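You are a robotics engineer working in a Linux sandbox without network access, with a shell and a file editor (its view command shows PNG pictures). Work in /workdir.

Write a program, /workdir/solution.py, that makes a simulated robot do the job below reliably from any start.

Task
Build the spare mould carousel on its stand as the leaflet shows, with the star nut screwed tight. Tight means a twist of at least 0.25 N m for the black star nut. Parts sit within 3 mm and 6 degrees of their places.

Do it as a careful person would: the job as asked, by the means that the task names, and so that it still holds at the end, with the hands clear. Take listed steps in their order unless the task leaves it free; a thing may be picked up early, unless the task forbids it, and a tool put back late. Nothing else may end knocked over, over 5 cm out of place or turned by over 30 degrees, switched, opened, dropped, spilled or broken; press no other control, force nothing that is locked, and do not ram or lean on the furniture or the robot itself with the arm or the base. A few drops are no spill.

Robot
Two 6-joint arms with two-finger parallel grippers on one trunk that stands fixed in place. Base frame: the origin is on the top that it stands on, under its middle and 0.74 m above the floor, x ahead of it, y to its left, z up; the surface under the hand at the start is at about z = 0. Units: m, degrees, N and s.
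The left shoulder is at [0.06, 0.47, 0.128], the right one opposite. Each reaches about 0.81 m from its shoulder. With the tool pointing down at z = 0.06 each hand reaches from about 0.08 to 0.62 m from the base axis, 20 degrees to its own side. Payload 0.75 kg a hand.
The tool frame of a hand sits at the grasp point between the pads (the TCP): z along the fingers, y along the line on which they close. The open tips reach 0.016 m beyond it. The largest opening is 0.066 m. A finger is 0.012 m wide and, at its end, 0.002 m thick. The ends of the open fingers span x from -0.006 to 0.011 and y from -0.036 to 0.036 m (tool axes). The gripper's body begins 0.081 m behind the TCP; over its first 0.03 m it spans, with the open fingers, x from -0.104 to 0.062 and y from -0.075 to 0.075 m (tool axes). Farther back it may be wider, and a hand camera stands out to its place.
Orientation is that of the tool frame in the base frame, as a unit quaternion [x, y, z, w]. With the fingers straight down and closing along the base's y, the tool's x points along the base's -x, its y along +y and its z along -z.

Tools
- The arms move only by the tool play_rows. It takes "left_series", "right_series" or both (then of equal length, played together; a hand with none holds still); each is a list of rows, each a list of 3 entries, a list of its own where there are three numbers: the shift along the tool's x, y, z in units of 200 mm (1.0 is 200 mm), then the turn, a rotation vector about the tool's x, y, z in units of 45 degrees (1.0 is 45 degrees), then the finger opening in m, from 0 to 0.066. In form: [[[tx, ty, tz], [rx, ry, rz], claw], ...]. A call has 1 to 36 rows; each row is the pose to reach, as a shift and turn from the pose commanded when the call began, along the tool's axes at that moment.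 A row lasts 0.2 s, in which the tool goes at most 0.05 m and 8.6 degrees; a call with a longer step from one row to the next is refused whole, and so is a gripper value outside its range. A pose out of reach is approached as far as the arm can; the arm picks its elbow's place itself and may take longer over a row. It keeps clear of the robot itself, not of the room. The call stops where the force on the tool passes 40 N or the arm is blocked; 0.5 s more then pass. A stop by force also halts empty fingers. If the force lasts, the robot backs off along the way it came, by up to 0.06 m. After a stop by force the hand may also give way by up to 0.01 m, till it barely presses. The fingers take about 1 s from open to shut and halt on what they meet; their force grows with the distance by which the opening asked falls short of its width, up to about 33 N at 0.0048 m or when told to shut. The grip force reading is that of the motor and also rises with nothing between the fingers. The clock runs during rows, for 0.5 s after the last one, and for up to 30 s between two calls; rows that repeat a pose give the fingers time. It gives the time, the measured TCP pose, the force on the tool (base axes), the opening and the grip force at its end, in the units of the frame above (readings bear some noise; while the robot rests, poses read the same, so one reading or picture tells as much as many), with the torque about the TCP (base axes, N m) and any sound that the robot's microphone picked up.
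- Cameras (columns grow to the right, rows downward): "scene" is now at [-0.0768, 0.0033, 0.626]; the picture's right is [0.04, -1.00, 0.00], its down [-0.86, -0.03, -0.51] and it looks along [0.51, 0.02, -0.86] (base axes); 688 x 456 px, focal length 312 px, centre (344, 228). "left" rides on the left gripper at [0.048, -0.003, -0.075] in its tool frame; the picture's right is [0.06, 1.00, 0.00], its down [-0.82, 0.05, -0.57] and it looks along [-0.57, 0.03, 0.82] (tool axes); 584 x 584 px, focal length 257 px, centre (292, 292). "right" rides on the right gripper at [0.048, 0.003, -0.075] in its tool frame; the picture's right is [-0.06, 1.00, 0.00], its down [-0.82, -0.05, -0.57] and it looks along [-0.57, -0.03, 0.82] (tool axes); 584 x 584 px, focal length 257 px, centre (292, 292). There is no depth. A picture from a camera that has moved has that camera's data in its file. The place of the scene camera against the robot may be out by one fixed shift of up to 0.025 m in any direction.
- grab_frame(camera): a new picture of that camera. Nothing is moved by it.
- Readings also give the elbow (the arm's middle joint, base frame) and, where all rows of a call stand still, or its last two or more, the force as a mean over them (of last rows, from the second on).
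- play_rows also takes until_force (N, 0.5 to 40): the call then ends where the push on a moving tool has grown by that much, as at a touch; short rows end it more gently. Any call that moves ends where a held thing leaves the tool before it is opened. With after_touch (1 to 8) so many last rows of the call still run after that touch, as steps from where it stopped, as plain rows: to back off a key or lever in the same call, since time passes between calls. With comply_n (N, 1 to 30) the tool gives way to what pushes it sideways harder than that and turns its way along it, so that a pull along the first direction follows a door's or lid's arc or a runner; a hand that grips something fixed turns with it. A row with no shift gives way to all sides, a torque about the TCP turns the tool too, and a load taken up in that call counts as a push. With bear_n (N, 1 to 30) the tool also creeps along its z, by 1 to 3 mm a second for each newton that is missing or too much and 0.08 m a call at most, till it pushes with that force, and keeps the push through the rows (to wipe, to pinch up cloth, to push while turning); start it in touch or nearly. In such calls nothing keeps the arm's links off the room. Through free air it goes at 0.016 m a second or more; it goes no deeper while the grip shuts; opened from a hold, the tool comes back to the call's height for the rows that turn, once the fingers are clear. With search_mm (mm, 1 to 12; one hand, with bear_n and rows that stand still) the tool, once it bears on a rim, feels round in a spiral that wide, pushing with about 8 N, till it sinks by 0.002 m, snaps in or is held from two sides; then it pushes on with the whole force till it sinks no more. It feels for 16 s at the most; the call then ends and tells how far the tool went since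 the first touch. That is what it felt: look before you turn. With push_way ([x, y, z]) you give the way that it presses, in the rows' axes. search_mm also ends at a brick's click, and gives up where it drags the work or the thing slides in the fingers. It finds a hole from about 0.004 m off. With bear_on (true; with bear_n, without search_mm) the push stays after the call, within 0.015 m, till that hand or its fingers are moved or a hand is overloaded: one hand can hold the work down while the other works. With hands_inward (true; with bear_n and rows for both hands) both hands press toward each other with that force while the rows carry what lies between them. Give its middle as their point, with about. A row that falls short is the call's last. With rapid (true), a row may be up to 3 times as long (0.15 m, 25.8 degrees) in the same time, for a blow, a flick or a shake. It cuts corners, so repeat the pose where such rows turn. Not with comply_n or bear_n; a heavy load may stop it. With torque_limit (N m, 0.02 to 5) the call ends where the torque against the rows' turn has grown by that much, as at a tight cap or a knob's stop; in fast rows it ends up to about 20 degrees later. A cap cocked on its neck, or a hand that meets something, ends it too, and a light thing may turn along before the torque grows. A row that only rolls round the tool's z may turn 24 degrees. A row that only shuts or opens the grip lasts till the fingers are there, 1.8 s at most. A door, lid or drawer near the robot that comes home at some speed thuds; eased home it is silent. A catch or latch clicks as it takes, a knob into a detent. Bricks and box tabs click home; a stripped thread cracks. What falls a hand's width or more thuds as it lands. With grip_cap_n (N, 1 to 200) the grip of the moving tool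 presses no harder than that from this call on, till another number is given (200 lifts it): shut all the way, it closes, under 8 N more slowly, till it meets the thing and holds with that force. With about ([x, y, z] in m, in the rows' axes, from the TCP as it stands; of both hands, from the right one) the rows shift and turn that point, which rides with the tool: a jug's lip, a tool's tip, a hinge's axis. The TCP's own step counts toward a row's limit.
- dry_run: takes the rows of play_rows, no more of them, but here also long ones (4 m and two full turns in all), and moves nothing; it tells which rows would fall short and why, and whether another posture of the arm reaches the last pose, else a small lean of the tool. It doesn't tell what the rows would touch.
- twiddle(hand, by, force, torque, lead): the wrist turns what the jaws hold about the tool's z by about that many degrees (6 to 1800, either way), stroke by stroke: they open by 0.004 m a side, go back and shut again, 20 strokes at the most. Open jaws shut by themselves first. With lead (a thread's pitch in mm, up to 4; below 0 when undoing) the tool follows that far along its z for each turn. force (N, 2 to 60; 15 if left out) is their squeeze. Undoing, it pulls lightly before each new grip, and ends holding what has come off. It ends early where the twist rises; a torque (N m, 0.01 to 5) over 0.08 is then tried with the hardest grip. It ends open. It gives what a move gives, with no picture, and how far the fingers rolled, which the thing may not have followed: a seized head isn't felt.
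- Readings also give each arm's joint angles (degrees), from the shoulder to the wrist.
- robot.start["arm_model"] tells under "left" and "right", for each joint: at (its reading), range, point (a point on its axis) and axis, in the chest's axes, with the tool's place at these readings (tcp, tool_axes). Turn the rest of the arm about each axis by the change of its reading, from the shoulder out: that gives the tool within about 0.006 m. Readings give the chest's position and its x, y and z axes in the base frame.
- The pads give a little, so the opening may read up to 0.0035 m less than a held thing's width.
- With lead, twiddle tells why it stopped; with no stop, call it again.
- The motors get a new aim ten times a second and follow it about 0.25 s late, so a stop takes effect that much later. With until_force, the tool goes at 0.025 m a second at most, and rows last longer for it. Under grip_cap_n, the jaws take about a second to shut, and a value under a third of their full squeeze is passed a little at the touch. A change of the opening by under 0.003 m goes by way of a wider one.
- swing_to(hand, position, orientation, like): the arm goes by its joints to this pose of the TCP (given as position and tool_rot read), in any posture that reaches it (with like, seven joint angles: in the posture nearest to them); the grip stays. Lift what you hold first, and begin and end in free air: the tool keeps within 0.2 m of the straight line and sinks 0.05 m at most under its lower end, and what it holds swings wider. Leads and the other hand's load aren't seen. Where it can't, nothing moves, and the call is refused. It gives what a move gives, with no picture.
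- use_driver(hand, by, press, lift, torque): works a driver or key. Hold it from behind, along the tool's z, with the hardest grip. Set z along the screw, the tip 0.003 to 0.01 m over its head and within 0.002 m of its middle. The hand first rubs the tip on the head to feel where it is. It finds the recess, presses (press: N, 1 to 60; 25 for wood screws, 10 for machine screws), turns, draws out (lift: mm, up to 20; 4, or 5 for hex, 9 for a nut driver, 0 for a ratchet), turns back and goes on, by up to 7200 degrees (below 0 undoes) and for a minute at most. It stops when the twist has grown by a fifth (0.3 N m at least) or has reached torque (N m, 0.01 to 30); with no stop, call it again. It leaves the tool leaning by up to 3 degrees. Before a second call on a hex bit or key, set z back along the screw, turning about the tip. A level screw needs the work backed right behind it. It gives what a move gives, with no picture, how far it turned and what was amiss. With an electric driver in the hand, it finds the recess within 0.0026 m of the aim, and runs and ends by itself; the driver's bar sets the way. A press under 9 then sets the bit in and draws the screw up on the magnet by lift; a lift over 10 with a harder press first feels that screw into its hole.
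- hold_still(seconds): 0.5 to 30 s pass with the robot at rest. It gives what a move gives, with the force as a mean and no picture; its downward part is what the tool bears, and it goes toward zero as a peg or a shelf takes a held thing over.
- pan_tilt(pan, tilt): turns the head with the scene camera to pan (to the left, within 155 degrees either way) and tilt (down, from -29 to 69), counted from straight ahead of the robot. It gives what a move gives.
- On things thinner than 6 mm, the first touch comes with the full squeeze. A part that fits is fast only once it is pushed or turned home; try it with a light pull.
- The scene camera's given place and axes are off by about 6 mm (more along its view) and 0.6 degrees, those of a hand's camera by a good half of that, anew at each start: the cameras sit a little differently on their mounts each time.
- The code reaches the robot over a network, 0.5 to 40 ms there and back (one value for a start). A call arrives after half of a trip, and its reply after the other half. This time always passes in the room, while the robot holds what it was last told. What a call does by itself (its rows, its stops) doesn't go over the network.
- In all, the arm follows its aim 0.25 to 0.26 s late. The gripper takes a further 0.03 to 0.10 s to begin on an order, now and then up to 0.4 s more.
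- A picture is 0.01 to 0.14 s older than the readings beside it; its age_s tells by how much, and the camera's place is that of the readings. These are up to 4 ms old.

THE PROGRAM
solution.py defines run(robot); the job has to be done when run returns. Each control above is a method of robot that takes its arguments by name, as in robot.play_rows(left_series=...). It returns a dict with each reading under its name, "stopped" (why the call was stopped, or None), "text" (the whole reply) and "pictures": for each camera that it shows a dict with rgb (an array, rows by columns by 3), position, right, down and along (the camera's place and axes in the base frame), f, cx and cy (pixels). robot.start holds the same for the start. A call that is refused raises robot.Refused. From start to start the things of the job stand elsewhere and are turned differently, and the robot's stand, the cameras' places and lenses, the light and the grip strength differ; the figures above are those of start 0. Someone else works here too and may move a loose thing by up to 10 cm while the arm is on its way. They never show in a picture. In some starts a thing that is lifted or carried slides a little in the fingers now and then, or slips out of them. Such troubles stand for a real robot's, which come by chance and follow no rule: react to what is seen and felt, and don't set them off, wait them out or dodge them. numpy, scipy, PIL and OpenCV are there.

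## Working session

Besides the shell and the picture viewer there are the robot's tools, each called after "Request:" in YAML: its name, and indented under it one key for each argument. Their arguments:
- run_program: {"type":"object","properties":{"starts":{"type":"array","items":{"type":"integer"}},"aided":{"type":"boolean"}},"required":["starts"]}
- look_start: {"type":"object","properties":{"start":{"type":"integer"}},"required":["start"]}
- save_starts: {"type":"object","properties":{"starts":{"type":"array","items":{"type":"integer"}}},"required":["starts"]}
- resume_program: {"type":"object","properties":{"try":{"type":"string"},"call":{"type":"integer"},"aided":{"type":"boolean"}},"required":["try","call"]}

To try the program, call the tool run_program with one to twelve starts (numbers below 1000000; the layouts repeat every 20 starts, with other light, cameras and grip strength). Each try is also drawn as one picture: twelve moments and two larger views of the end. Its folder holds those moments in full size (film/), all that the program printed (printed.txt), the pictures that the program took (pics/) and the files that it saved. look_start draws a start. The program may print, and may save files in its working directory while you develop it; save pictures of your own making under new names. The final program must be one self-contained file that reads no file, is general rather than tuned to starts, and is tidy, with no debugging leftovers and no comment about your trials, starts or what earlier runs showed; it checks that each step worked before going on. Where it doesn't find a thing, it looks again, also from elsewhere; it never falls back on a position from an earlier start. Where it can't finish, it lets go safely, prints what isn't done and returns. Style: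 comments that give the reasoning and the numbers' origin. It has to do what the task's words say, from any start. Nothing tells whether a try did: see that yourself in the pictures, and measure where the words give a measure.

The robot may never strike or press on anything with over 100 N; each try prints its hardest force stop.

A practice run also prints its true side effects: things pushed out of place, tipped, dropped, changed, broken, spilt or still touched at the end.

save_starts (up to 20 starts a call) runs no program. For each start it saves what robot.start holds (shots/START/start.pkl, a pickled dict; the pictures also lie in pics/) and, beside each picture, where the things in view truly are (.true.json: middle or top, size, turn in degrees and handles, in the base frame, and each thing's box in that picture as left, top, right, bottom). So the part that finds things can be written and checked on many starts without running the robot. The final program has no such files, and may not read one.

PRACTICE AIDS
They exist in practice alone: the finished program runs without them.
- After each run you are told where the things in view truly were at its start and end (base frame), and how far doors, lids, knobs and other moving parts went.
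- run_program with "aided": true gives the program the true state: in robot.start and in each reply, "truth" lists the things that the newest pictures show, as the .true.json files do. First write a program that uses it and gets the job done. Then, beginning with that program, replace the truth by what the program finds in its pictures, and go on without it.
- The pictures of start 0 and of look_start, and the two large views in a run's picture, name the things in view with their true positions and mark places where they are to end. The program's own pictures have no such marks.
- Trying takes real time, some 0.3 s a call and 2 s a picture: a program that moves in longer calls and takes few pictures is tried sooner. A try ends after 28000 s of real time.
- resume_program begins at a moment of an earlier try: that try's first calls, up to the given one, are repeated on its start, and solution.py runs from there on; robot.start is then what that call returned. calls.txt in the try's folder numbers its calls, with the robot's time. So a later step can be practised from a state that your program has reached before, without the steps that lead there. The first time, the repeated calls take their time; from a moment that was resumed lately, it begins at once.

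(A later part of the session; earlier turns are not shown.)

```bash
cd /workdir && cat src/f_plan.py; tail -12 src/b_shapes.py; sed -n 1,46p src/c_view.py
```

```text
# ---------------------------------------------------------------------------------------------------------------------
# Planning
# ---------------------------------------------------------------------------------------------------------------------

PAD = np.array([3, 0, 16.5]) * MM  # the middle of the fingertips in the tool frame
PLAYS = (7 * MM, 3.5 * MM)         # the gap between each open finger and the part: as a rule, and in tight places


def gripper_balls():
    """The gripper as balls (x, y, z, radius): one finger, with y counted from its pad, and the body."""
    finger = []
    for z in np.array([15.5, 11, 5, -2, -10, -20, -32, -46, -62]) * MM:
        x0, x1, y0, y1 = (np.interp(-z, -FINGER[:, 0], column) for column in FINGER.T[1:])
        r = (y1 - y0) / 2
        finger += [(x, y0 + r, z, r) for x in np.linspace(x0 + r, x1 - r, 3)]
    body = [(x, y, -95, 15) for x in (-9, 9) for y in np.linspace(-62, 62, 8)]    # the fingers' rail
    body += [(53, 0, -90, 16), (32, 0, -96, 14), (-28, 0, -95, 16), (-52, 0, -112, 18)]  # the hand camera, brackets
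    body += [(x, y, z, 19) for x in (-80, -102) for y in (-9, 9) for z in (-118, -138)]  # the unused depth camera
    body += [(0, 0, z, 34) for z in (-130, -165, -200)]                           # the wrist
    return np.array(finger), np.array(body) * MM


FINGER_BALLS, BODY_BALLS = gripper_balls()
FOREARM_BALLS = np.array([(x, 0, 0, r) for x, r in ((50, 45), (100, 30), (140, 25), (180, 25), (220, 32), (260, 35))]) * MM
# The zone round its own foot that an arm's controller keeps the gripper out of, as dry_run shows it.
FOOT = Shape('foot', tubes=[('', 0, 57, 0, 140), ('', 0, 113, 0, 86)], rims=[], mark=('', 0, 0, 0, 0))


def gripper(opening):
    finger = FINGER_BALLS + [0, opening / 2, 0, 0]
    return np.vstack([finger, finger * [1, -1, 1, 1], BODY_BALLS])


def lowest(tools, opening):
    """The height of the gripper's lowest point."""
    balls = gripper(opening)
    return (carry(tools, balls[:, :3])[..., 2] - balls[:, 3]).min(-1)


class Grip:
    """A way to hold a part: across its axis at this height and width (mm), the fingertips a bite beyond the axis.

    With a tilt the tool leans by that much from the axis; above 0 its camera is on the low side, where it sees most.
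    With a roll of 90 degrees the jaws close along the axis. final: the part can be put into the carousel so.
    hover: how far before the grasp the hand stops to look
    """

    def __init__(self, height, width, bite, tilt, cost=0.0, centre=PAD[0], roll=0, final=True, hover=0.045):
        self.width, self.tilt, self.cost, self.final, self.hover = width * MM, tilt, cost, final, hover
        self.pose = shift(z=height * MM) @ pointing(0, tilt) @ turn('z', roll) @ shift(-centre, 0, bite * MM - PAD[2])


def grips(height, width, bite, tilts, best=15, cost=0.0, **more):
    return [Grip(height, width, bite, t, cost + min(((t - best) / 45) ** 2, 4), **more) for t in tilts]


UPRIGHT_TILTS = (-15, 0, 15, 30)
LYING_TILTS = (-45, 45, 60, 90, -90, 120, 135)
SIDE_TILTS = (77, 100, 128, -77, -100, -128)
# Where the bench allows, the bites are deep enough to still hold a part that has slid by 7 mm.
GRIPS = {
    RING: grips(6, 49.5, 3.5, (0, 12, 25), best=20),
    PLATE: grips(24, 40, 9, (0, 15, 25), best=5),
    CUP: grips(35, 56, 9, UPRIGHT_TILTS + LYING_TILTS) + grips(2.5, 36, 2, (180, 165, -165), final=False),
    # By the head's rim; in tight places also by the stem, or by the head's faces, to bring it into the open.
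    EJECTOR: grips(55.5, 32.4, 11, (0, 20, 35, 45, 55, 65, 77, 90, 105, -55, -77), best=40)
    + grips(55.5, 32.4, 5, (20, 35, 45, 55, 65, 77, 90, 105, 120, -35, -45, -55, -77, -105), best=40, cost=1.5)
    + [g for height, bite in ((36, 8), (27, 6), (18, 4))
       for g in grips(height, 7.8, bite, SIDE_TILTS, best=90, cost=3.5 - bite / 6, final=False)]
    + [Grip(55.5, 9, -5.5, 90, 2, roll=roll, final=False) for roll in (90, -90)],
    BELL: grips(41, 54, 9, UPRIGHT_TILTS + LYING_TILTS, best=5) + grips(32, 54, 4, (120,), final=False),
    NUT: [Grip(11, 45, 6, 0, centre=0)] + grips(11, 45, 5, (20, 45, 90, 135, 180), cost=2, final=False),
}
SCREWING = Grip(11, 45, 6, 0, centre=0, hover=0.028)  # high on the post, the arm is near the end of its reach


class Seat:
    """Where a part is to go. It comes down its own axis, and the heights count from its final pose.

    entry: where it hangs clear of everything for a last look
    gates: where it meets a rim on which it may catch, highest first
    drop: where it is let go
    base: the thing that it goes on or in
    """

    def __init__(self, T, entry, gates=(), drop=0.0, base=None):
        self.T, self.entry, self.gates, self.drop, self.base = T, entry, gates, drop, base


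def level(T):
    """A round thing's pose, turned about its axis till its y is level."""
    across = np.cross(UP, T[:3, 2])
    if length(across) < 0.1:
        return T
    across /= length(across)
    return pose(np.stack([np.cross(across, T[:3, 2]), across, T[:3, 2]], 1), T[:3, 3])


class Planner:
    """Finds postures and ways among the things on the map, given as a list of (shape, pose), and the clutter."""

    def __init__(self, world, solids):
        self.world, self.solids = world, solids

    def distance(self, points, reach):
        """From each point to the nearest obstacle but the bench; exact up to the reach."""
        flat = points.reshape(-1, 3)
        out = self.world.clutter.distance(flat) - 2 * MM
        for shape, T in self.solids:
            offset = flat - carry(T, shape.middle[None])
            near = np.flatnonzero(np.einsum('ij,ij->i', offset, offset) < (shape.reach + reach) ** 2)
            out[near] = np.minimum(out[near], shape.distance(carry(inverse(T), flat[near])))
        return out.reshape(points.shape[:-1])

    def room(self, arm, tools, opening):
        """The room of gripper and forearm at each pose: 0 where they may touch something, 1 and more with plenty."""
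        balls = gripper(opening)
        centres = carry(tools, balls[:, :3])
        # The fingertips are placed to a millimetre; farther back, errors of the map and of the tilt add up.
        least, plenty = (np.interp(-balls[:, 2], [0, 0.08], ends) * MM for ends in ([0.5, 3], [8, 22]))
        gaps = np.minimum(self.distance(centres, 0.06), centres[..., 2] + np.where(balls[:, 2] > 0, 6 * MM, 0)) - balls[:, 3]
        own = (FOOT.distance(centres - arm.shoulder * [1, 1, 0]) - balls[:, 3] - 6 * MM) / (15 * MM)
        forearm = carry(arm.links(np.nan_to_num(arm.backward(tools)))[1], FOREARM_BALLS[:, :3])
        beside = (self.distance(forearm, 0.08) - FOREARM_BALLS[:, 3] - 5 * MM) / (25 * MM)
        room = np.concatenate([(gaps - least) / plenty, own, beside], -1).min(-1)
        return np.where(lowest(tools, opening) > 0, room, -1)

    def costs(self, arm, tools, opening):
        """The cost of each short way, given as poses of the tool along the last axis but two."""
        out = np.full(tools.shape[:-3], np.inf)
        chosen = tools[..., 0, 2, 2] < -0.35  # the fingers point at least 20 degrees down
        q = arm.backward(tools[chosen])
        steady = abs(np.diff(q, axis=-2)).max((-1, -2)) < 40
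        out[chosen] = np.where(steady, arm.strain(q).max(-1), np.inf)
        chosen = np.isfinite(out)
        if chosen.any():
            room = np.minimum(self.room(arm, tools[chosen], opening).min(-1), 1)
            out[chosen] += np.where(room > 0, 4 * (1 - room) ** 2, np.inf)
        return out

    @staticmethod
    def turns(shape):
        """The turns about a part's axis at which it may be gripped. The nut's hollows take the pads."""
        return turn('z', {PLATE: np.arange(0, 360, 6), NUT: np.arange(0, 360, 60)}.get(shape, np.arange(0, 360, 15)))

    def picks(self, arm, shape, poses, grip, play=PLAYS[0]):
        """The tool's poses and their costs for gripping a part at each of these poses from each side."""
        tools = poses[:, None] @ self.turns(shape) @ grip.pose
        ways = [tools @ shift(z=-back) for back in (0, grip.hover / 3, grip.hover)] + [shift(z=0.9 * grip.hover) @ tools]
        costs = self.costs(arm, np.stack(ways, 2), min(OPEN, grip.width + 2 * play))
        return tools, costs + grip.cost + 0.5 * (tools[..., 2, 1] / 0.5) ** 2  # the jaws had best close level

    def places(self, arm, shape, seats, in_part, width, turns=None):
        """The same for setting it on each of these seats, turned each way, with the tool at this pose in its frame."""
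        poses = np.array([shift(z=s.drop) @ s.T for s in seats])[:, None] @ (self.turns(shape) if turns is None else turns)
        heights = np.array([np.linspace(0, s.entry - s.drop, 4) for s in seats])
        tools = poses @ in_part
        return tools, self.costs(arm, shift(z=heights[:, None]) @ tools[:, :, None], min(OPEN, width + 8 * MM))

    def room_at(self, arm, q):
        """The room in each posture, for the hand as it is now and for what it holds."""
        tools = arm.tool_at(q)
        room = self.room(arm, tools, arm.opening)
        if arm.part:
            hull = carry(tools @ arm.in_hand, arm.part.hull)
            room = np.minimum(room, np.minimum(self.distance(hull, 0.03), hull[..., 2]).min(1) / 0.02)
        return room

    def column(self, arm, q):
        """Postures from this one upwards, 25 mm apart. They veer off what is near, and in where the reach ends."""
        postures, asides = [q], np.vstack([circle(0, 1), circle(0.01, 8), circle(0.025, 8)])
        for _ in np.arange(arm.tool_at(q)[2, 3] + 0.025, 0.38, 0.025):
            up = arm.joints_for(pose(at=asides + 0.025 * UP) @ arm.tool_at(postures[-1]))
            costs = np.where(abs(up - postures[-1]).max(1) < 25, arm.strain(up) / 2 + 20 * length(asides), np.inf)
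            costs -= 2 * np.minimum(self.room_at(arm, np.nan_to_num(up)), 1)
            # Leaning back always lifts.
            postures.append(up[costs.argmin()] if np.isfinite(costs.min()) else postures[-1] - [0, 2.7, 0, 0, 0, 0])
        return np.array(postures)

    def way(self, arm, goal, least=0.0):
        """Joint angles from here to the goal, no higher than it takes to have room: a part may slip."""
        end = arm.joints_for(goal)
        if not np.isfinite(end).all():
            raise Trouble(f'the {arm.name} arm does not reach that far')
        columns = [self.column(arm, q) for q in (arm.read, end)]
        ways = []
        for spared in range(max(map(len, columns)) - 1, -1, -1):
            up, down = (c[:max(1, len(c) - spared)] for c in columns)
            corners = np.vstack([up, down[::-1]])
            q = np.vstack([np.linspace(a, b, 2 + int(abs(b - a).max() / 2.5))[1:] for a, b in zip(corners, corners[1:])])
            room, tips = self.room_at(arm, q), arm.tool_at(q)[:, :3, 3]
            # Near its ends a way cannot have more room than they have.
            wanted = np.minimum(1, np.minimum(*(room[k] - 0.15 + length(tips - tips[k]) / 0.12 for k in (0, -1))))
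            if not ((room < least) & (room < wanted)).any():
                ways.append((np.maximum(wanted - room, 0).max(), q))
                if ways[-1][0] == 0:
                    break
        if not ways:
            raise Trouble('there is no free way')
        return min(ways, key=lambda way: way[0])[1]
            walls=[(28, 13, 46)], mark=('cream', 33, 0, 0, 24), rests=[overturned(47), lying(99, 23.5, 31)])
EJECTOR = Shape('ejector', tubes=[('steel', 0, 3.9, 0, 51), ('brass', 0, 16.2, 51, 60)],
                rims=[(15.9, 60), (16.2, 50.9)], walls=[(16.4, 52, 59), (3.9, 5, 51)], mark=('yellow', 14, 0, 0, 55.5),
                rests=[lying(76.3, 55.5, 16.8), lying(90, 55.5, 16.2), lying(17, 55.5, 53), overturned(60)],
                upright=False, shade=0.06)
BELL = Shape('clamp bell', tubes=[('blue', 21, 36.6, 0, 5.3), ('blue', 21, 27, 5.3, 38), ('blue', 8.4, 27, 38, 49.6)],
             rims=[(27, 49.6), (8.4, 49.6), (36.6, 5.3), (36.6, 0), (27, 5.3), (21, 0)], walls=[(27, 5.3, 49.6)],
             mark=('blue', 33, 0, 0, 25), rests=[overturned(49.6), lying(102, 25, 31.5)])
NUT = Shape('star nut', tubes=[('brass', 6, 13, 0, 20), ('black', 13, 19.3, 3.5, 18.9)]
            + [('black', 0, 8.75, 3.5, 18.4, *c) for c in LOBES],
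            rims=[(13, 20), (6.1, 18.9)] + [(8.75, 18.4, *c) for c in LOBES], mark=('yellow', 13, 0, 0, 20), period=60)
RACK = Bar('rack', 'wood', (272, 34, 44))


# ---------------------------------------------------------------------------------------------------------------------
# Pictures
# ---------------------------------------------------------------------------------------------------------------------

# One finger in the tool frame (mm), y counted from its pad: (z, least x, most x, inner y, outer y), tip first.
FINGER = np.array([(16.5, -2, 9, 0, 2), (0, -8, 12, 1.5, 9.5), (-20, -16, 17, 3.5, 19), (-38, -24, 30, 5, 27),
                   (-50, -30, 32, 5, 28), (-81, -24, 24, 6, 28)]) * MM


class View:
    """A picture, its camera's pose, and the maps of colours and edges that are made from it."""

    def __init__(self, picture, bench=None):
        self.arm, self.joints, self.load, self.opening, self.tool = None, None, 0.0, None, None
        self.held = []  # the shape and the pose of what the hands hold
        self.step = np.zeros(6)  # by which the camera's pose is off in this picture alone
        self.f = picture['f']
        self.centre = np.array([picture['cx'], picture['cy']]) - 0.5  # pixel indices count from a pixel's middle
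        axes = np.stack([picture['right'], picture['down'], picture['along']], 1)
        self.given = self.T = pose(Rotation.from_matrix(axes).as_matrix(), picture['position'])
        self.rgb = picture['rgb']
        self.size = np.array(self.rgb.shape[1::-1])
        self.fingers = np.zeros(self.rgb.shape[:2], bool)
        rgb = cv2.GaussianBlur(self.rgb.astype(np.float32), (0, 0), 0.7)

        # The green bench mat is the reference that takes out each camera's brightness and colour cast. A camera's
        # first picture is a wide one, in which most of what is greenish is the mat; later ones start from that.
        logs = np.log(rgb + 4)
        some = logs[::3, ::3].reshape(-1, 3)
        if bench is None:
            bench = np.median(some[(some @ [-0.5, 1, -0.5] > 0.1) & (some[:, 1] > 3.8)], 0)
        for _ in range(3):
            off = some - bench
            mat = (np.hypot(off[:, 0] - off[:, 1], off[:, 2] - off[:, 1]) < 0.08) & (abs(off[:, 1]) < 0.5)
            bench = np.median(some[mat], 0) if mat.mean() > 0.1 else bench
        self.bench = bench
        logs -= self.bench
        light, red, blue = logs[..., 1], logs[..., 0] - logs[..., 1], logs[..., 2] - logs[..., 1]
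        # In these terms the mat is at (0, 0), and all that is grey or white at about (0.18, 0.16).
        self.colour = {
            'bench': (np.hypot(red, blue) < 0.11) & (light < 0.5) & (light > -0.8),
            'grey': (np.hypot(red - 0.17, blue - 0.165) < 0.085) & (light > -0.75),
            'cream': (red > 0.15) & (red < 0.34) & (blue < 0.055) & (blue > np.minimum(0.2 * light - 0.27, -0.1)),
            'yellow': (red > 0.1) & (red < 0.26 - 0.4 * blue) & (blue < np.clip(0.15 * light - 0.19, -0.22, -0.08)),
```

```bash
cd /workdir && cat src/d_arm.py; cat dev/dbg.py; cat build.py; cat dev/ed.py dev/t33.py dev/rl.py dev/t50.py
```

```text
# ---------------------------------------------------------------------------------------------------------------------
# The arms
# ---------------------------------------------------------------------------------------------------------------------

OPEN = 0.066
MASS = {RING: 0.14, PLATE: 0.45, CUP: 0.06, EJECTOR: 0.08, BELL: 0.08, NUT: 0.08}  # kg
# The hand cameras' nominal mounts in the tool frame: a rotation vector (degrees) and a place.
MOUNTS = {'left': ((-28.06, -26.44, 83.58), (0.048, -0.0027, -0.0744)),
          'right': ((-26.84, -28.55, 90.19), (0.0476, 0.0029, -0.0743))}


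class Arm:
    """One arm. There are three sets of joint angles: the commanded, the read and the true ones.

    The read ones trail the command by the servo's sag and by friction, which follow() makes up for. The true ones
    differ from the read ones by fixed offsets and by the links' flex, which the calibration finds.
    """
    UPPER, FORE, HAND = (0.06, 0, 0.3), 0.3, 0.1997  # the links, from robot.start['arm_model']
    # Degrees of sag for each N m of the arm's own weight and of a load, and half the width of the band of friction.
    SAG, LOAD_SAG = np.array([0, 0.15, 0.14, 0.6, 0.6, 0]), np.array([0, 0.216, 0.25, 1.55, 0.73, 0])
    FRICTION = np.array([0.13, 0.54, 0.43, 0.1, 0.15, 0.08])

    def __init__(self, robot, name):
        self.robot, self.name, self.side = robot, name, 1 if name == 'right' else -1
        model = robot.start['arm_model'][name]
        self.shoulder = np.add(model['point'][1], robot.start['chest position'])
        self.low, self.high = np.delete(model['range'], 2, 0).T  # the third of the seven readings is no joint
        self.errors = np.zeros(18)  # the joints' offsets (degrees) and flex (degrees per N m), and a step of the mount
        self.bracket = pose(Rotation.from_rotvec(MOUNTS[name][0], degrees=True).as_matrix(), MOUNTS[name][1])
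        self.fix = pose()  # what the last picture showed to be amiss in the calibration, here and now
        self.claw = OPEN
        self.part = self.in_hand = self.width = None  # what it holds: the shape, its pose in the tool frame, its width
        self.measured = False  # whether the last picture showed that pose
        self.command = None
        self.bias, self.friction = np.zeros(6), self.FRICTION.copy()
        self.doubt = np.tile(np.diag([0.15, 0.06]) ** 2, (6, 1, 1))
        self.note(robot.start)

    # -- kinematics

    @property
    def load(self):
        return MASS[self.part] if self.part else 0.0

    @property
    def mount(self):
        return self.bracket @ nudge(self.errors[12:])

    def links(self, q):
        upper = pose(at=self.shoulder) @ turn('z', self.side * q[..., 0]) @ turn('y', q[..., 1])
        elbow = upper @ shift(*self.UPPER) @ turn('y', q[..., 2] - 90)
        wrist = elbow @ turn('x', self.side * q[..., 3]) @ shift(self.FORE) @ turn('y', q[..., 4])
        return upper, elbow, wrist, wrist @ turn('x', self.side * q[..., 5]) @ shift(self.HAND) @ turn('y', 90)

    def forward(self, q):
        return self.links(q)[3]

    def backward(self, T):
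        """The joint angles for a tool pose, with the elbow up and the wrist bent forward; nan out of reach."""
        wrist = T[..., :3, 3] - self.HAND * T[..., :3, 2] - self.shoulder
        far, upper = length(wrist), length(self.UPPER)
        with np.errstate(invalid='ignore'):
            at_shoulder = np.degrees(np.arccos((upper ** 2 + far ** 2 - self.FORE ** 2) / (2 * upper * far)))
            at_elbow = np.degrees(np.arccos((upper ** 2 + self.FORE ** 2 - far ** 2) / (2 * upper * self.FORE)))
        crank = angle(np.array(self.UPPER), UP)
        waist, lean, bend = heading(wrist), angle(wrist, UP) - at_shoulder - crank, 180 - at_elbow + crank
        M = inverse(turn('z', waist) @ turn('y', lean + bend - 90)) @ T @ turn('y', -90)
        rest = np.degrees([np.arctan2(M[..., 1, 0], -M[..., 2, 0]), np.arccos(np.clip(M[..., 0, 0], -1, 1)),
                           np.arctan2(M[..., 0, 1], M[..., 0, 2])])
        return np.stack([self.side * waist, lean, bend, self.side * rest[0], rest[1], self.side * rest[2]], -1)

    def torques(self, q):
        """The joints' torques (N m) from the arm's own weight, and from 1 kg in the hand."""
        upper, elbow, wrist, tool = self.links(q)
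        axes = np.stack([upper[..., :3, 1] * 0, upper[..., :3, 1], elbow[..., :3, 1], self.side * elbow[..., :3, 0],
                         wrist[..., :3, 1], self.side * tool[..., :3, 2]], -2)
        pivots = np.stack([T[..., :3, 3] for T in (upper, upper, elbow, wrist, wrist, wrist)], -2)

        def weight(T, *point):
            return (axes * np.cross((T @ shift(*point))[..., None, :3, 3] - pivots, -9.81 * UP)).sum(-1)

        # Masses (kg) that fit the measured sag; each loads only the joints before it.
        own = (0.8 * weight(upper, 0.03, 0, 0.15) * (np.arange(6) < 2) + 0.75 * weight(elbow, 0.15) * (np.arange(6) < 3)
               + 0.9 * weight(tool, -0.015, 0, -0.11))
        return own, weight(tool, 0, 0, 0.02)

    def true(self, read, load):
        own, each = self.torques(read)
        return read + self.errors[:6] + self.errors[6:12] * (own + each * np.asarray(load)[..., None])

    def reading(self, true):
        read = true
        for _ in range(3):
            read = read + true - self.true(read, self.load)
        return read

    def sag(self, read):
        own, each = self.torques(read)
        return self.SAG * own + self.LOAD_SAG * each * self.load + self.bias

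    def joints_for(self, T):
        return self.reading(self.backward(inverse(self.fix) @ T))

    def tool_at(self, read):
        return self.fix @ self.forward(self.true(read, self.load))

    @property
    def tool(self):
        return self.tool_at(self.read)

    def strain(self, q):
        """How awkward each posture is; inf where the arm cannot take it."""
        with np.errstate(invalid='ignore'):
            spare = np.minimum(q - self.low, self.high - q).min(-1)
            # Near full stretch (11 degrees) and with a straight wrist, small moves of the tool take large ones of the joints.
            spare = np.minimum(spare, np.minimum(q[..., 2] - 19, q[..., 4] - 12))
            cost = 4 / np.maximum(spare, 1) + (np.maximum(50 - q[..., 2], 0) / 18) ** 2
            return np.where(spare > 3, cost + (q[..., 3] / 120) ** 2 + (q[..., 5] / 250) ** 2, np.inf)

    # -- motion

    def note(self, reply):
        read = pose(Rotation.from_quat(reply[self.name + '_tool_rot']).as_matrix(), reply[self.name + '_position'])
        fine, coarse = self.backward(read), np.delete(reply[self.name + '_joint angles'], 2)
        self.read = fine if abs(fine - coarse).max() < 1 else coarse  # the pose tells more, but not at full stretch
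        self.opening = reply[self.name + '_width']
        return reply

    def take_command(self):
        """Rows count from the commanded pose. After a stop or a skill that is unknown, so it is set anew."""
        command = self.read - self.sag(self.read)
        T = self.forward(command)
        self.note(self.robot.swing_to(hand=self.name, position=T[:3, 3].tolist(), like=np.insert(command, 2, 0).tolist(),
                                      orientation=Rotation.from_matrix(T[:3, :3]).as_quat().tolist()))
        self.command = command

    def play(self, commands):
        """Send joint commands as rows, in as many calls as it takes."""
        while len(commands):
            steps = step_of(inverse(self.forward(self.command)) @ self.forward(commands[:36]))
            steps = steps[:np.argmax(np.r_[length(steps[:, :3]) > np.radians(120), True])]
            self.rows(steps[:, 3:], np.degrees(steps[:, :3]))
            self.command, commands = commands[len(steps) - 1], commands[len(steps):]

    def rows(self, shifts, turns, **options):
        """Move from wherever the tool is commanded to be, in its own axes. True if a torque_limit has ended it."""
        rows = [[(s / 0.2).tolist(), (t / 45).tolist(), self.claw] for s, t in zip(*np.broadcast_arrays(shifts, turns))]
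        self.command = None
        reply = self.note(self.robot.play_rows(**{self.name + '_series': rows}, **options))
        stopped = reply['stopped'] or 'out of reach' * ('out of reach' in reply['text'])
        if self.part and (self.opening < self.width - 6 * MM or 'left the tool' in (stopped or '')):
            lost, self.part = self.part, None
            raise Trouble(f'the {lost.name} has slipped out of the fingers')
        if stopped and 'torque grew' not in stopped:
            raise Trouble(f'the {self.name} arm stopped: {stopped}')
        return bool(stopped)

    def rise(self, height):
        """Lift the tool straight up, as far as it reaches. With its command unknown it may be in touch, so that is
        not set anew here."""
        heights = np.linspace(0, height, 16)
        height = (heights * np.isfinite(self.strain(self.joints_for(shift(z=heights) @ self.tool)))).max()
        if self.command is None:
            shares = np.r_[0, 0, np.linspace(0, 1, 2 + int(height / 0.012))]  # the fingers move first
            self.rows(shares[:, None] * height * UP @ self.tool[:3, :3], 0)
        else:
            self.follow(self.line(self.tool, shift(z=height) @ self.tool), speed=0.08, learn=not self.part)

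    def roll(self, degrees, pace, **options):
        """Turn the tool about its z, by the pace (degrees) in each row. Only the last joint moves."""
        return self.rows(0, np.linspace(0, degrees, 2 + int(abs(degrees) / pace))[1:, None] * UP, **options)

    @property
    def rolled(self):
        """The last joint's angle, counted the way that a right-hand thread is tightened."""
        return self.side * self.read[5]

    def follow(self, way, speed=0.16, learn=True):
        """Go through these joint angles (closely spaced, as they are to read) at this speed in m/s."""
        if not np.isfinite(way).all():
            raise Trouble(f'the {self.name} arm does not reach that far')
        if self.command is None:
            self.take_command()
        way = np.vstack([self.read, way])
        steps = step_of(inverse(self.forward(way[:-1])) @ self.forward(way[1:]))
        # A row lasts 0.2 s. 5.5 degrees a row leaves room for the lead below the limit of 8.6.
        rows = np.r_[0, np.cumsum(np.maximum(length(steps[:, 3:]) / (0.2 * speed), np.degrees(length(steps[:, :3])) / 5.5))]
        count = int(rows[-1]) + 1
        shares = np.linspace(0, 1, count + 1) if count < 3 else np.r_[0, (np.arange(count + 1) + 0.5) / (count + 1), 1]
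        q = np.stack([np.interp(shares * rows[-1], rows, column) for column in way.T], 1)
        # Each joint is led by its friction the way it has to go. The lead is kept till the joint has caught up and
        # then taken off, or the joint would creep on.
        sense = np.clip(np.diff(q, axis=0) / 0.02, -1, 1)
        level = q[1:] - self.sag(q[1:])
        led = level + self.friction * sense
        self.play(np.vstack([led, led[-1], led[-1], led[-1], level[-1]]))
        if learn:
            miss = length((self.forward(self.read) - self.forward(q[-1]))[:3, 3])
            self.missed(miss)
            if miss > 0.02 + 0.03 * self.load:  # in free air it ends within half of that
                self.command = None
                raise Trouble(f'something holds the {self.name} arm back')
            self.learn(np.clip(self.read - q[-1], -0.8, 0.8), sense[-1], abs(q[-1] - q[0]))

    def missed(self, miss):
        pass

    def learn(self, miss, sense, travel):
        """A Kalman step on each joint's sag and friction. The sag is less sure after a long way."""
        self.doubt[:, 0, 0] += min(0.1, 0.02 + 0.003 * travel.max()) ** 2
        for j in np.flatnonzero((abs(sense) == 1) & (travel > 0.2)):
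            h = np.array([1, -sense[j]])
            gain = self.doubt[j] @ h / (h @ self.doubt[j] @ h + 0.15 ** 2)
            self.bias[j] += gain[0] * miss[j]
            self.friction[j] += gain[1] * miss[j]
            self.doubt[j] -= np.outer(gain, h @ self.doubt[j])
        self.bias, self.friction = np.clip(self.bias, -1, 1), np.clip(self.friction, 0, 1)  # more comes from a touch

    def line(self, start, goal):
        """The joint angles along a straight way of the tool."""
        step = step_of(inverse(start) @ goal)
        count = 2 + int(max(length(step[3:]) / 0.01, length(step[:3]) / 0.07))
        return self.joints_for(start @ nudge(np.linspace(0, 1, count)[1:, None] * step))

    def grip(self, claw):
        command, self.claw = self.command, float(claw)
        self.rows(np.zeros((3, 3)), 0)
        self.command = command
import pickle,time,traceback,sys,gzip
K=np.r_[[57.3]*3,[1e3]*3]
np.set_printoptions(precision=2,suppress=True,linewidth=220,legacy='1.25')
class Spy:
    def __init__(s,robot): s._r=robot; s.start=robot.start; s.Refused=robot.Refused; s.n=0; s.truth=None; s.t=0; s.calls=[]
    def __getattr__(s,name):
        f=getattr(s._r,name)
        def g(**k):
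            s.n+=1
            try: r=f(**k)
            except s.Refused as e: say('   REFUSED',name,str(e)[:300]); raise
            s.truth=r.get('truth') or s.truth; s.t=r.get('time_s',s.t)
            s.calls.append((name,k,{a:b for a,b in r.items() if a!='pictures'}))
            rest=' / '.join(l for l in r['text'].split('\n') if l.strip() and not l.startswith(('left_','right_','chest','head','time_s')))
            if name not in('play_rows','grab_frame','swing_to','hold_still','pan_tilt') or r.get('stopped') or 'sound' in r.get('text','') or 'microphone' in rest or any(o in k for o in('bear_n','torque_limit')):
                say('   >>',name,{a:b for a,b in k.items() if 'series' not in a},r.get('stopped'),'|',rest[:600])
            return r
        return g
LOG=open('log.txt','w'); SPY=[None]
def say(*w): print('%3d'%SPY[0].n,*[('%.4g'%x if isinstance(x,(float,np.floating)) else x) for x in w],file=LOG,flush=True)
def _say(self,*w): say(*w)
Job.say=_say
def _noted(self,view,seen):
    im=view.rgb[:,:,::-1].copy(); w=self.world
    for sh,T,col,ot in [(t.shape,t.T,(255,0,255) if t in seen else (0,0,255),w.screens(view,t.shape,t.middle,[t])) for t in w.things]+[(s,T,(255,255,0),()) for s,T in view.held]:
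        if carry(inverse(view.T)@T,sh.middle[None])[0,2]<.02: continue
        for u in view.outline(sh,T,ot,pitch=5)[1]: cv2.circle(im,tuple((u*16).astype(int).tolist()),10,col,-1,cv2.LINE_AA,4)
    cv2.imwrite('o%03d.jpg'%SPY[0].n,im,[1,90])
    pickle.dump(dict(T=view.T,f=view.f,bench=view.bench,tool=view.tool,opening=view.opening,held=[(s.name,T) for s,T in view.held],things=[(t.shape.name,t.T,t in seen) for t in w.things],truth=SPY[0].truth,name=view.arm.name if view.arm else 'scene',mount=view.arm.mount if view.arm else None),open('v%03d.pkl'%SPY[0].n,'wb'))
    say('  look',view.arm.name if view.arm else 'scene','step',view.step*K,' '.join('%s%d/%.0f'%(t.shape.name.split()[-1][:2],s.edges*10,s.miss) for t,s in seen.items() if s.range<.3),'| map',len(w.things))
Job.noted=_noted
def _names(): return {id(v):k for k,v in globals().items() if isinstance(v,(Shape,Bar)) or (isinstance(v,type) and v.__module__==Job.__module__)}
def save(job,tag=''):
    names=_names(); c=job.world.clutter
    class P(pickle.Pickler):
        def persistent_id(s,o):
            if o is job.robot: return '@robot'
            if o is c.points: return '@points'
            if o is c.field and o is not None: return '@none'
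            return names.get(id(o))
    with gzip.open('s%03d%s.pkl'%(SPY[0].n,tag),'wb',1) as f: P(f).dump(job)
def load(path,robot):
    class U(pickle.Unpickler):
        def persistent_load(s,k): return robot if k=='@robot' else Clutter().points if k=='@points' else None if k=='@none' else globals()[k]
    return U(gzip.open(path,'rb')).load()
def _checkpoint(self,tag=''): save(self,tag)
Job.checkpoint=_checkpoint
RESUME=None; EXPERIMENT=None
def run(robot):
    SPY[0]=spy=Spy(robot); t=time.process_time()
    if RESUME: job=load(RESUME,spy); spy.n=int(RESUME.split('/')[-1][1:4])
    else: job=Job(spy)
    try:
        if EXPERIMENT: EXPERIMENT(job)
        else: job.build()
    except Exception: say(traceback.format_exc()); print('EXC',traceback.format_exc()[-200:])
    for a in job.arms: say(a.errors[:12],a.bias,a.friction)
    say('cpu',time.process_time()-t,'time',spy.t)
    pickle.dump(spy.calls,open('calls.pkl','wb'))
def _missed(self,miss):
    if miss>.005: say('   MISS',self.name,miss*1e3,'load',self.load)
Arm.missed=_missed
import glob,sys
files=sorted(glob.glob('/workdir/src/[a-x]_*.py'))
text=''.join(open(f).read() for f in files)
for extra in sys.argv[1:]:
    if extra.endswith('.pkl'): text+='\nRESUME=%r\n'%('/workdir/runs/'+extra)
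    else: text+='\n\n'+open('/workdir/dev/'+extra).read()
open('/workdir/solution.py','w').write(text)
compile(text,'solution.py','exec')
print(len(text.splitlines()),'lines')
def sub(p,*pairs):
    p='/workdir/src/'+p; s=open(p).read()
    for a,b in pairs:
        assert a in s,(p,a)
        s=s.replace(a,b)
    open(p,'w').write(s)
def between(p,a,b,new):
    p='/workdir/src/'+p; s=open(p).read(); i=s.index(a); j=s.index(b,i) if b else len(s)
    open(p,'w').write(s[:i]+new+s[j:])
from rl import *
import gzip,sys
src=open('/workdir/dev/dbg.py').read()
def load(path):
    class R: 
        class Refused(Exception): pass
    class U(pickle.Unpickler):
        def persistent_load(s,k): return R if k=='@robot' else Clutter().points if k=='@points' else None if k=='@none' else globals()[k]
        def find_class(s,m,n): return globals()[n] if n in globals() and isinstance(globals()[n],type) else super().find_class(m,n)
    job=U(gzip.open('/workdir/runs/'+path,'rb')).load()
    for t in job.world.things: t.__dict__.setdefault('sure',True)
    return job
def calls(run): return pickle.load(open(f'/workdir/runs/{run}/calls.pkl','rb'))
def clutter_pic(job,k=5):
    h=job.world.clutter.heights(); im=cv2.applyColorMap((np.sqrt(h/.29)*255).astype(np.uint8),cv2.COLORMAP_JET); im[h==0]=0
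    im=cv2.resize(im,None,fx=k,fy=k,interpolation=cv2.INTER_NEAREST)
    def px(p): return tuple((((p[:2]-BENCH[0])/Clutter.CELL+.5)*k).astype(int)[::-1].tolist())
    for t in job.world.things:
        for p in carry(t.T,t.shape.hull): cv2.circle(im,px(p),1,(255,255,255))
    return im,px
if __name__=='__main__':
    np.set_printoptions(precision=3)
    job=load('016_start47/s250.pkl'); im,px=clutter_pic(job); arm=job.arms[1]
    for i,(n,k,r) in enumerate(calls('016_start47'),1):
        if 252<i<290 and 'right_position' in r:
            arm.note(r); u,e,w,t=arm.links(arm.true(arm.read,0)); print(i,n,'elbow',e[:3,3],'wrist',w[:3,3],'tool',t[:3,3],arm.read.round(),bool(r['stopped']))
            if r['stopped']:
                for a,b in((u,e),(e,w),(w,t)): cv2.line(im,px(a[:3,3]),px(b[:3,3]),(255,0,255),2)
    cv2.imwrite('/workdir/view/a.png',im[::-1,::-1])
from lib import *
import os,re
SH={s.name:s for s in (STAND,RING,PLATE,CUP,EJECTOR,BELL,NUT,RACK)}
def frames(run):
    """call number -> picture file"""
    calls=pickle.load(open(f'/workdir/runs/{run}/calls.pkl','rb'))
    ns=[int(l.split()[0]) for l in open(f'/workdir/runs/{run}/calls.txt') if 'grab_frame' in l]
    fs=sorted((f for f in glob.glob(f'/workdir/runs/{run}/pics/*.png') if not os.path.basename(f).startswith('000')),key=lambda f:int(os.path.basename(f).split('_')[0]))
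    return dict(zip(ns[-len(fs):],fs))
class FakeArm: pass
def load_view(run,n,fr=None):
    fr=fr or frames(run); d=pickle.load(open(f'/workdir/runs/{run}/v{n:03d}.pkl','rb')); T=d['T']
    rgb=cv2.imread(fr[n])[:,:,::-1].copy(); H,W=rgb.shape[:2]
    v=View(dict(rgb=rgb,f=d['f'],cx=W/2,cy=H/2,right=T[:3,0],down=T[:3,1],along=T[:3,2],position=T[:3,3]),d['bench']); v.d=d
    if d['tool'] is not None:
        a=FakeArm(); a.read=np.zeros(6); a.load=0; a.opening=d['opening']; a.mount=d['mount']; a.part=None; a.name=d['name']
        a.true=lambda *x:0; a.forward=lambda q:d['tool']; v.hold(a)
    v.held=[(SH[s],T) for s,T in d['held']]; v.things=[(SH[s],T,k) for s,T,k in d['things']]
    return v
from t33 import *
np.set_printoptions(precision=2,suppress=True)
R='021_start115'
for n in(274,277,279,281,284,287,291,302):
    try: d=pickle.load(open(f'/workdir/runs/{R}/v{n}.pkl','rb'))
    except Exception: continue
    print(n,d['T'][:3,3],[(T[:3,3].round(3).tolist(),T[:3,2].round(2).tolist(),s) for k,T,s in d['things'] if k=='ejector'][-1:])
mont([f'/workdir/runs/{R}/o{n}.jpg' for n in(274,277,279,281,284,287)],'/workdir/view/a.png',3,crop=(130,130,450,450),scale=1.4)
```

```bash
cd /workdir && awk '$1>=255 && $1<=330' runs/021_start115/log.txt | cut -c1-260; ls runs/021_start115/s*.pkl | tail -30 | xargs -n1 basename | tr '\n' ' '; cat dev/lib.py dev/mt.py
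```

```text
256   look right step [ 0.02  0.09 -0.08 -0.14 -0.1  -0.47] mo9/2 mo9/1 mo9/1 mo10/1 mo9/1 ej10/0 | map 16
256 placed True [-0.02  0.03  0.09  0.35  0.3   0.12]
256 PLAN ejector [ 0.48 -0.28  0.01] right tilt -55 cost 7.873 final
259   look right step [-0.01  0.    0.03  0.02 -0.24  0.14] ra9/1 be8/1 ej8/1 | map 16
259 pick ejector moved [0.21 0.03 0.3 ] room 0.9142
263 at [-1.02 -0.37  1.27]
264 grip 0.0313
267 held (0.96, 0.38, array([ 0.05,  0.46, -0.02,  0.41,  0.3 , -1.14]))
267   look right step [ 0.03 -0.    0.07 -0.09  0.05 -0.  ] mo9/1 mo9/1 ej10/0 | map 15
270 sinks 42 [-0.27 -0.34 40.91]
271 sinks 37 [-1.4  -0.69 36.73]
274   look right step [-0.05  0.   -0.03  0.14  0.45 -0.01] mo9/1 mo9/1 ej10/2 | map 15
274 placed False [ 0.  0.  0.  0.  0. -0.]
274 SEARCH ['ejector']
277   look right step [ 0.03  0.1  -0.29  0.21 -0.16 -0.09] pl10/0 mo8/4 mo9/2 mo8/2 mo9/1 mo9/1 ej10/0 ej9/1 ej10/1 ej10/0 ej6/0 | map 16
279   look right step [ 0.01  0.05 -0.16 -0.08 -0.22 -0.18] pl9/1 mo9/3 mo9/1 mo9/2 mo9/2 mo9/1 ej10/1 ej6/2 | map 16
281   look right step [ 0.02  0.16 -0.13 -0.31 -0.05 -0.06] pl9/1 mo9/2 mo9/1 mo9/3 mo9/1 ej7/3 | map 16
281 TROUBLE there is no way to take the ejector
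284   look right step [-0.04  0.1  -0.23  0.32  0.2   0.06] mo9/4 mo9/1 mo9/3 ej9/2 ej9/0 ej6/2 | map 16
284 TROUBLE there is no way to take the ejector
287   look right step [-0.02  0.09 -0.25 -0.37 -0.37  0.13] pl9/1 mo9/2 mo9/1 mo9/2 mo9/2 mo9/1 ej9/3 | map 16
287 TROUBLE there is no way to take the ejector
289   look right step [-0.02  0.09 -0.13 -0.51 -0.09 -0.03] pl9/1 mo9/1 mo9/1 mo9/1 mo8/1 | map 16
289 TROUBLE there is no way to take the ejector
291   look right step [-0.02  0.14 -0.28 -0.02 -0.04  0.21] pl10/1 mo9/2 mo9/1 mo9/2 mo9/2 ej8/1 ej9/1 ej7/1 | map 16
291 TROUBLE there is no way to take the ejector
293   look right step [-0.02  0.07 -0.11 -0.3  -0.44  0.01] pl9/1 mo9/1 mo9/1 mo9/1 mo10/1 mo9/0 ej9/2 | map 16
293 TROUBLE there is no way to take the ejector
295   look right step [ 0.1   0.08 -0.12 -0.36 -0.11  0.05] pl9/1 mo9/2 mo9/1 mo9/1 mo9/2 | map 16
295 TROUBLE there is no way to take the ejector
297   look right step [ 0.04  0.08 -0.19  0.26 -0.02  0.02] pl10/1 mo9/2 mo9/1 mo7/2 mo9/2 ej8/1 ej9/1 ej8/0 | map 16
297 TROUBLE there is no way to take the ejector
299   look right step [ 0.01  0.1  -0.16 -0.02 -0.4  -0.07] pl9/1 mo9/2 mo9/1 mo8/1 mo9/1 mo9/1 ej10/0 | map 16
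301   look right step [ 0.02  0.09 -0.14 -0.19 -0.3   0.22] pl9/1 mo9/1 mo9/1 mo9/1 mo9/1 mo9/1 ej9/1 | map 16
301 TROUBLE there is no way to take the ejector
303   look right step [ 0.03  0.07 -0.1  -0.36 -0.24  0.02] pl8/1 mo9/1 mo9/1 mo9/1 mo9/1 | map 16
303 TROUBLE there is no way to take the ejector
305   look right step [ 0.04  0.04 -0.16  0.09  0.12  0.14] pl10/1 mo9/1 mo9/1 mo8/2 mo9/2 ej9/1 ej9/0 ej10/1 | map 16
305 TROUBLE there is no way to take the ejector
307   look right step [ 0.03  0.07 -0.12 -0.17 -0.24  0.15] pl9/1 mo9/1 mo9/1 mo9/1 mo9/1 mo9/1 ej10/1 | map 16
307 TROUBLE there is no way to take the ejector
309   look right step [ 0.04  0.07 -0.09 -0.3  -0.29  0.17] pl8/1 mo9/1 mo9/1 mo9/1 mo8/1 | map 16
309 TROUBLE there is no way to take the ejector
310 [ 0.43  0.61 -0.65 -1.01  0.91  0.29  0.   -0.02 -0.02  0.03  0.   -0.  ] [-0.1  -0.32  0.1  -0.03 -0.24 -0.06] [0.12 0.62 0.4  0.12 0.13 0.13]
310 [ 0.35  0.22 -0.14 -1.42  0.84  1.38  0.   -0.   -0.02  0.07  0.05  0.  ] [-0.03 -0.34  0.02 -0.08 -0.2   0.24] [0.15 0.67 0.37 0.07 0.17 0.11]
310 cpu 218.2 time 838.2
s026.pkl s042.pkl s056.pkl s072.pkl s095.pkl s113.pkl s129.pkl s147.pkl s167.pkl s183.pkl s200.pkl s222.pkl s238.pkl s256.pkl s274.pkl s279.pkl s281.pkl s284.pkl s287.pkl s289.pkl s291.pkl s293.pkl s295.pkl s297.pkl s301.pkl s303.pkl s305.pkl s307.pkl import glob,pickle,json
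exec(''.join(open(f).read() for f in sorted(glob.glob('/workdir/src/[a-x]_*.py'))))
from mt import mont
np.set_printoptions(precision=4,suppress=True,linewidth=200)
def draw(view,shape,T,size=300,pad=12,others=(),text=None):
    _,uv,_=view.outline(shape,T,others,pitch=3); H,W=view.rgb.shape[:2]
    if len(uv)==0: uv=view.project(T[None,:3,3])
    c=(uv.min(0)+uv.max(0))/2; r=int(max(np.ptp(uv,axis=0))/2+pad); lo=(c-r).astype(int); k=size/(2*r)
    M=np.array([[k,0,-lo[0]*k+(k-1)/2],[0,k,-lo[1]*k+(k-1)/2]]); im=cv2.warpAffine(view.rgb[:,:,::-1],M,(size,size),flags=cv2.INTER_CUBIC)
    for u in uv: cv2.circle(im,tuple((((u-lo+.5)*k-.5)*16).astype(int).tolist()),10,(255,0,255),-1,cv2.LINE_AA,4)
    if H==584: im=np.ascontiguousarray(im[::-1,::-1])
    if text: cv2.putText(im,text,(3,14),0,.45,(0,255,255))
    return im
def overlay(view,items):
    im=view.rgb[:,:,::-1].copy()
    for shape,T in items:
        for u in view.outline(shape,T,pitch=3)[1]: cv2.circle(im,tuple((u*16).astype(int).tolist()),9,(255,0,255),-1,cv2.LINE_AA,4)
    return im
def classes(view):
    C={'bench':(0,120,0),'grey':(160,160,160),'cream':(150,255,255),'brass':(0,160,255),'wood':(30,70,130),'red':(0,0,255),'blue':(255,0,0),'black':(90,0,90)}
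    im=np.zeros_like(view.rgb)
    for k,c in C.items(): im[view.colour[k]]=c
    return im
def start(i): return pickle.load(open(f'/workdir/shots/{i}/start.pkl','rb'))
def truth(i): return json.load(open(f'/workdir/shots/{i}/pics/000_scene.true.json'))['things']
def survey_log(i,run='009'):
    log=pickle.load(open(f'/workdir/runs/{run}_start{i}/log.pkl','rb'))
    class R: start=log[0][1]
    arms=[Arm(R,n) for n in('left','right')]
    for a in arms: a.bracket=find_mount(View(R.start['pictures'][a.name]),a)[0]
    def views():
        for tag,r in log[1:]:
            if tag=='move':
                for a in arms: a.note(r)
                continue
            v=View(r['pictures'][tag],View(R.start['pictures'][tag]).bench); v.truth=r.get('truth')
            if tag!='scene': v.hold(arms[tag=='right'])
            yield v
    return arms,views()
def all_truth(i):
    import re
    T={}
    for c in('scene','left','right'):
        for t in json.load(open(f'/workdir/shots/{i%20}/pics/000_{c}.true.json'))['things']: T[tuple(t['centre'])]=t
    return list(T.values())
import cv2,numpy as np,sys,glob
def mont(files,out,cols=3,flip=True,crop=None,scale=1,label=True):
    ims=[]
    for f in files:
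        im=cv2.imread(f) if isinstance(f,str) else f
        if flip and im.shape[0]==584: im=im[::-1,::-1]
        if crop: im=im[crop[1]:crop[3],crop[0]:crop[2]]
        im=np.ascontiguousarray(im)
        if scale!=1: im=cv2.resize(im,None,fx=scale,fy=scale,interpolation=cv2.INTER_CUBIC if scale>1 else cv2.INTER_AREA)
        if label and isinstance(f,str): cv2.putText(im,f.split('/')[-1][:-4],(5,18),0,0.55,(0,255,255),1)
        ims.append(im)
    H=max(i.shape[0] for i in ims);W=max(i.shape[1] for i in ims)
    ims=[cv2.copyMakeBorder(i,0,H-i.shape[0],0,W-i.shape[1],0) for i in ims]
    while len(ims)%cols: ims.append(np.zeros_like(ims[0]))
    cv2.imwrite(out,np.vstack([np.hstack(ims[r:r+cols]) for r in range(0,len(ims),cols)]))
```

```bash
cd /workdir && awk '$1>=26 && $1<=260' runs/021_start85/log.txt | cut -c1-200 | grep -v 'sinks\| at \|grip 0\|held' | head -150
```

```text
 28   look left step [ 0.03  0.03  0.03  0.1  -0.12  0.02]  | map 17
 28 PLAN cup mould [0.42 0.09 0.02] left tilt 15 cost 0.814 [0.52 0.36 0.  ]
 30   look left step [ 0.04  0.   -0.01 -0.34 -0.06  0.25] st9/0 mo9/1 ej9/1 | map 17
 30 pick cup mould moved [-0.3   0.19  0.03] room 0.8653
 37 TROUBLE the cup mould has slipped out of the fingers
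 39 SEARCH ['cup mould']
 41   look left step [-0.02 -0.    0.01  0.04 -0.04 -0.31] st9/1 | map 16
 44   look left step [ 0.04 -0.01 -0.08 -0.35 -0.09 -0.22] st8/2 mo9/1 ej10/1 | map 16
 46   look left step [ 0.01 -0.01 -0.04 -0.37 -0.02 -0.23] st9/5 mo9/1 ej9/0 | map 16
 48   look scene step [ -0.05   0.34   0.31 -10.25  -4.84   7.22]  | map 16
 50   look right step [ 0.1   0.07  0.03  0.21 -0.53 -0.05] st9/1 mo9/1 mo9/0 ej7/2 | map 16
 52   look right step [ 0.03  0.03  0.01  0.    0.01 -0.43] mo9/1 mo9/0 ej6/2 | map 17
 55   look left step [ 0.03 -0.01  0.01 -0.07 -0.07  0.21]  | map 16
 57   look left step [-0.01 -0.07  0.06 -0.26 -0.19 -0.42] mo9/0 | map 16
 60   look right step [ 0.   -0.07  0.04 -0.19 -0.04  0.02] mo9/0 | map 16
 63   look left step [ 0.04  0.   -0.06  0.25 -0.25  0.03]  | map 16
 66   look left step [ 0.01  0.01 -0.01  0.16  0.17 -0.32] st9/1 mo8/0 ej9/1 | map 16
 70   look right step [-0.04 -0.07 -0.1   0.1  -0.14  0.25] ra9/1 be9/2 mo9/1 mo8/0 | map 16
 73   look left step [ 0.    0.01 -0.01  0.03 -0.18  0.1 ] st9/1 pl9/0 | map 16
 76   look right step [-0.03 -0.03 -0.1  -0.22  0.05 -0.03] mo9/0 | map 16
 79   look left step [ 0.05  0.09  0.01  0.53 -0.19  0.15] pl9/1 | map 16
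 81   look left step [ 0.01 -0.06 -0.06 -0.39  0.2   0.18] st9/2 | map 16
 84   look right step [ 0.01  0.02 -0.15  0.08 -0.15  0.13] ra10/1 be9/2 | map 16
 87   look left step [ 0.01 -0.    0.02  0.19 -0.02  0.18]  | map 16
 90   look right step [ 0.09 -0.05  0.04 -0.15  0.18 -0.12] ej7/2 ej7/2 | map 16
 93   look left step [-0.06  0.05 -0.01 -0.09 -0.02  0.6 ] nu8/1 | map 16
 93 PLAN ejector [ 0.42 -0.04  0.01] right tilt 90 cost 6.025 [ 0.3  -0.18  0.  ]
 96   look right step [ 0.07 -0.03 -0.06  0.17 -0.42  0.19] st8/1 ej7/2 | map 16
 96 pick ejector moved [-0.09 -0.08 -0.21] room 1.302
104   look right step [-0.08 -0.11 -0.06  0.26 -0.47  0.33] st9/1 be8/1 mo9/1 mo9/1 | map 15
106   look right step [-0.03 -0.08 -0.07 -0.02 -0.36  0.24] st9/1 be9/1 mo9/1 mo9/1 | map 15
110   look right step [ 0.03 -0.02 -0.05  0.   -0.03  0.42] st8/4 be8/1 mo8/1 mo9/1 ej8/0 | map 16
110 placed True [ 2.08  4.15  0.35 -1.84  0.93 -1.36]
110 PLAN thrust ring [0.53 0.27 0.01] left tilt 25 cost 4.476 final
113   look left step [0. 0. 0. 0. 0. 0.]  | map 15
113 TROUBLE the thrust ring is not where it was
113 SEARCH ['cup mould', 'thrust ring']
115   look left step [ 0.01  0.02  0.01  0.1  -0.02 -0.  ]  | map 16
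117   look left step [ 0.   -0.01 -0.   -0.05 -0.02  0.09]  | map 16
119   look left step [ 0.1   0.08 -0.   -0.09  0.    0.19] st8/8 mo9/0 | map 16
121   look left step [-0.03 -0.03 -0.05  0.1   0.12 -0.35] st9/1 mo9/1 | map 16
123   look scene step [ -0.02   0.34   0.29 -10.52  -5.27   8.85]  | map 16
125   look left step [ 0.   -0.05  0.   -0.17  0.12 -0.18] mo9/0 | map 16
128   look right step [ 0.01  0.01  0.11  0.03 -0.03 -0.06]  | map 16
131   look left step [-0.05  0.   -0.01 -0.06 -0.19 -0.26]  | map 16
134   look right step [ 0.03 -0.04 -0.03  0.17  0.02  0.07]  | map 16
137   look left step [ 0.11 -0.1   0.02 -0.26 -0.5  -0.01]  | map 15
139   look left step [ 0.06  0.01 -0.03  0.1   0.21 -0.14] st9/2 mo9/0 | map 15
142   look right step [ 0.04 -0.01  0.   -0.1  -0.03 -0.12] ra9/1 mo9/0 | map 15
145   look left step [-0.02 -0.03 -0.05  0.1   0.01 -0.13] pl9/1 | map 15
148   look right step [ 0.01 -0.02 -0.03 -0.03 -0.11  0.05] mo9/0 | map 15
151   look left step [ 0.04  0.02  0.01  0.13 -0.05  0.2 ]  | map 15
153   look left step [ 0.01  0.02 -0.05 -0.11  0.24  0.25] st9/2 | map 15
156   look right step [ 0.03  0.   -0.04  0.06  0.06 -0.19] ra10/1 be9/2 | map 15
159   look left step [ 0.04  0.02 -0.04  0.09 -0.34  0.17]  | map 15
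162   look right step [-0.07 -0.    0.06  0.15  0.3  -0.24] ra10/0 ej9/1 | map 15
165   look left step [ 0.02  0.03  0.01  0.17 -0.05 -0.02] pl10/0 | map 15
165 PLAN thrust ring [0.63 0.27 0.01] left tilt 25 cost 4.92 final
167   look left step [ 0.06 -0.03 -0.   -0.32 -0.7   0.2 ] ri8/1 | map 15
167 pick thrust ring moved [0.01 0.16 0.51] room 0.3023
179   look left step [-0.1  -0.01 -0.09  0.2   0.13 -0.38] st9/0 mo9/1 | map 14
184    MISS left 6.004 load 0.14
185   look left step [-0.03 -0.09  0.07 -0.06  0.02  0.29] st9/1 mo9/2 | map 14
195   look left step [-0.01 -0.02 -0.05 -0.04  0.11 -0.07] mo9/1 ri10/0 | map 15
195 placed True [ 0.    0.02 -2.81  0.09  0.19 -0.18]
195 PLAN index plate [0.31 0.29 0.02] left tilt 0 cost 0.2445 final
197   look left step [ 0.03 -0.02 -0.02 -0.02 -0.27 -0.05] pl9/0 | map 15
197 pick index plate moved [ 0.01 -0.04 -0.02] room 2.53
202    MISS left 7.945 load 0.45
203   look left step [ 0.13 -0.   -0.14 -0.05 -0.23  0.31]  | map 14
215   look left step [-0.02  0.01 -0.01  0.06 -0.03  0.04] mo9/1 ej7/1 pl9/0 | map 16
215 placed True [ 0.02 -0.17 -0.36  0.13  0.01  0.27]
217   look left step [ 0.06 -0.    0.02  0.18 -0.26  0.47] mo9/1 | map 16
217 PLAN cup mould [0.19 0.1  0.02] left tilt 15 cost 0.2637 final
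219   look left step [-0.04 -0.07 -0.03 -0.06  0.12  0.06] st9/1 mo9/1 mo9/1 ej8/2 pl9/1 | map 16
219 pick cup mould moved [ 0.03 -0.07 -0.03] room 1.441
225   look left step [ 0.02  0.05  0.01 -0.14 -0.1  -0.25] ej6/2 pl8/0 | map 15
231   look left step [ 0.05 -0.01 -0.04  0.05  0.31 -0.31] mo9/1 ej5/3 pl9/2 mo9/0 | map 16
231 placed True [ 0.07  0.16 -1.02 -0.06 -0.54  0.14]
231 PLAN cup mould [ 0.23 -0.1   0.02] left tilt 15 cost 0.2919 final
233   look left step [-0.06 -0.03  0.06  0.01  0.47  0.35] mo9/1 mo9/1 ej8/2 ej9/1 | map 16
233 pick cup mould moved [ 0.3  -0.08 -0.01] room 1.12
240 TROUBLE the cup mould has slipped out of the fingers
242 SEARCH ['cup mould']
244    MISS left 7.576 load 0
245   look left step [ 0.05  0.05 -0.06 -0.21  0.04 -0.1 ] st9/1 ej6/1 ej8/1 pl9/2 mo9/0 | map 15
247   look left step [ 0.07  0.07 -0.04 -0.17  0.1   0.23] pl9/1 mo9/1 | map 15
249   look left step [ 0.01  0.04 -0.03 -0.07  0.14  0.32] pl10/1 mo9/0 | map 15
251   look scene step [  0.01   0.33   0.3  -10.29  -5.12   9.31]  | map 16
253   look right step [-0.02  0.06  0.05 -0.06  0.04 -0.04] mo8/0 ej5/2 pl8/1 mo9/1 mo9/1 | map 16
253 PLAN cup mould [ 0.26 -0.21  0.02] right tilt 15 cost 0.2708 final
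255   look right step [ 0.04  0.02  0.01 -0.03 -0.16  0.29] ra10/0 mo9/1 ej8/2 | map 16
255 pick cup mould moved [-0.04 -0.02 -0.03] room 2.057
```

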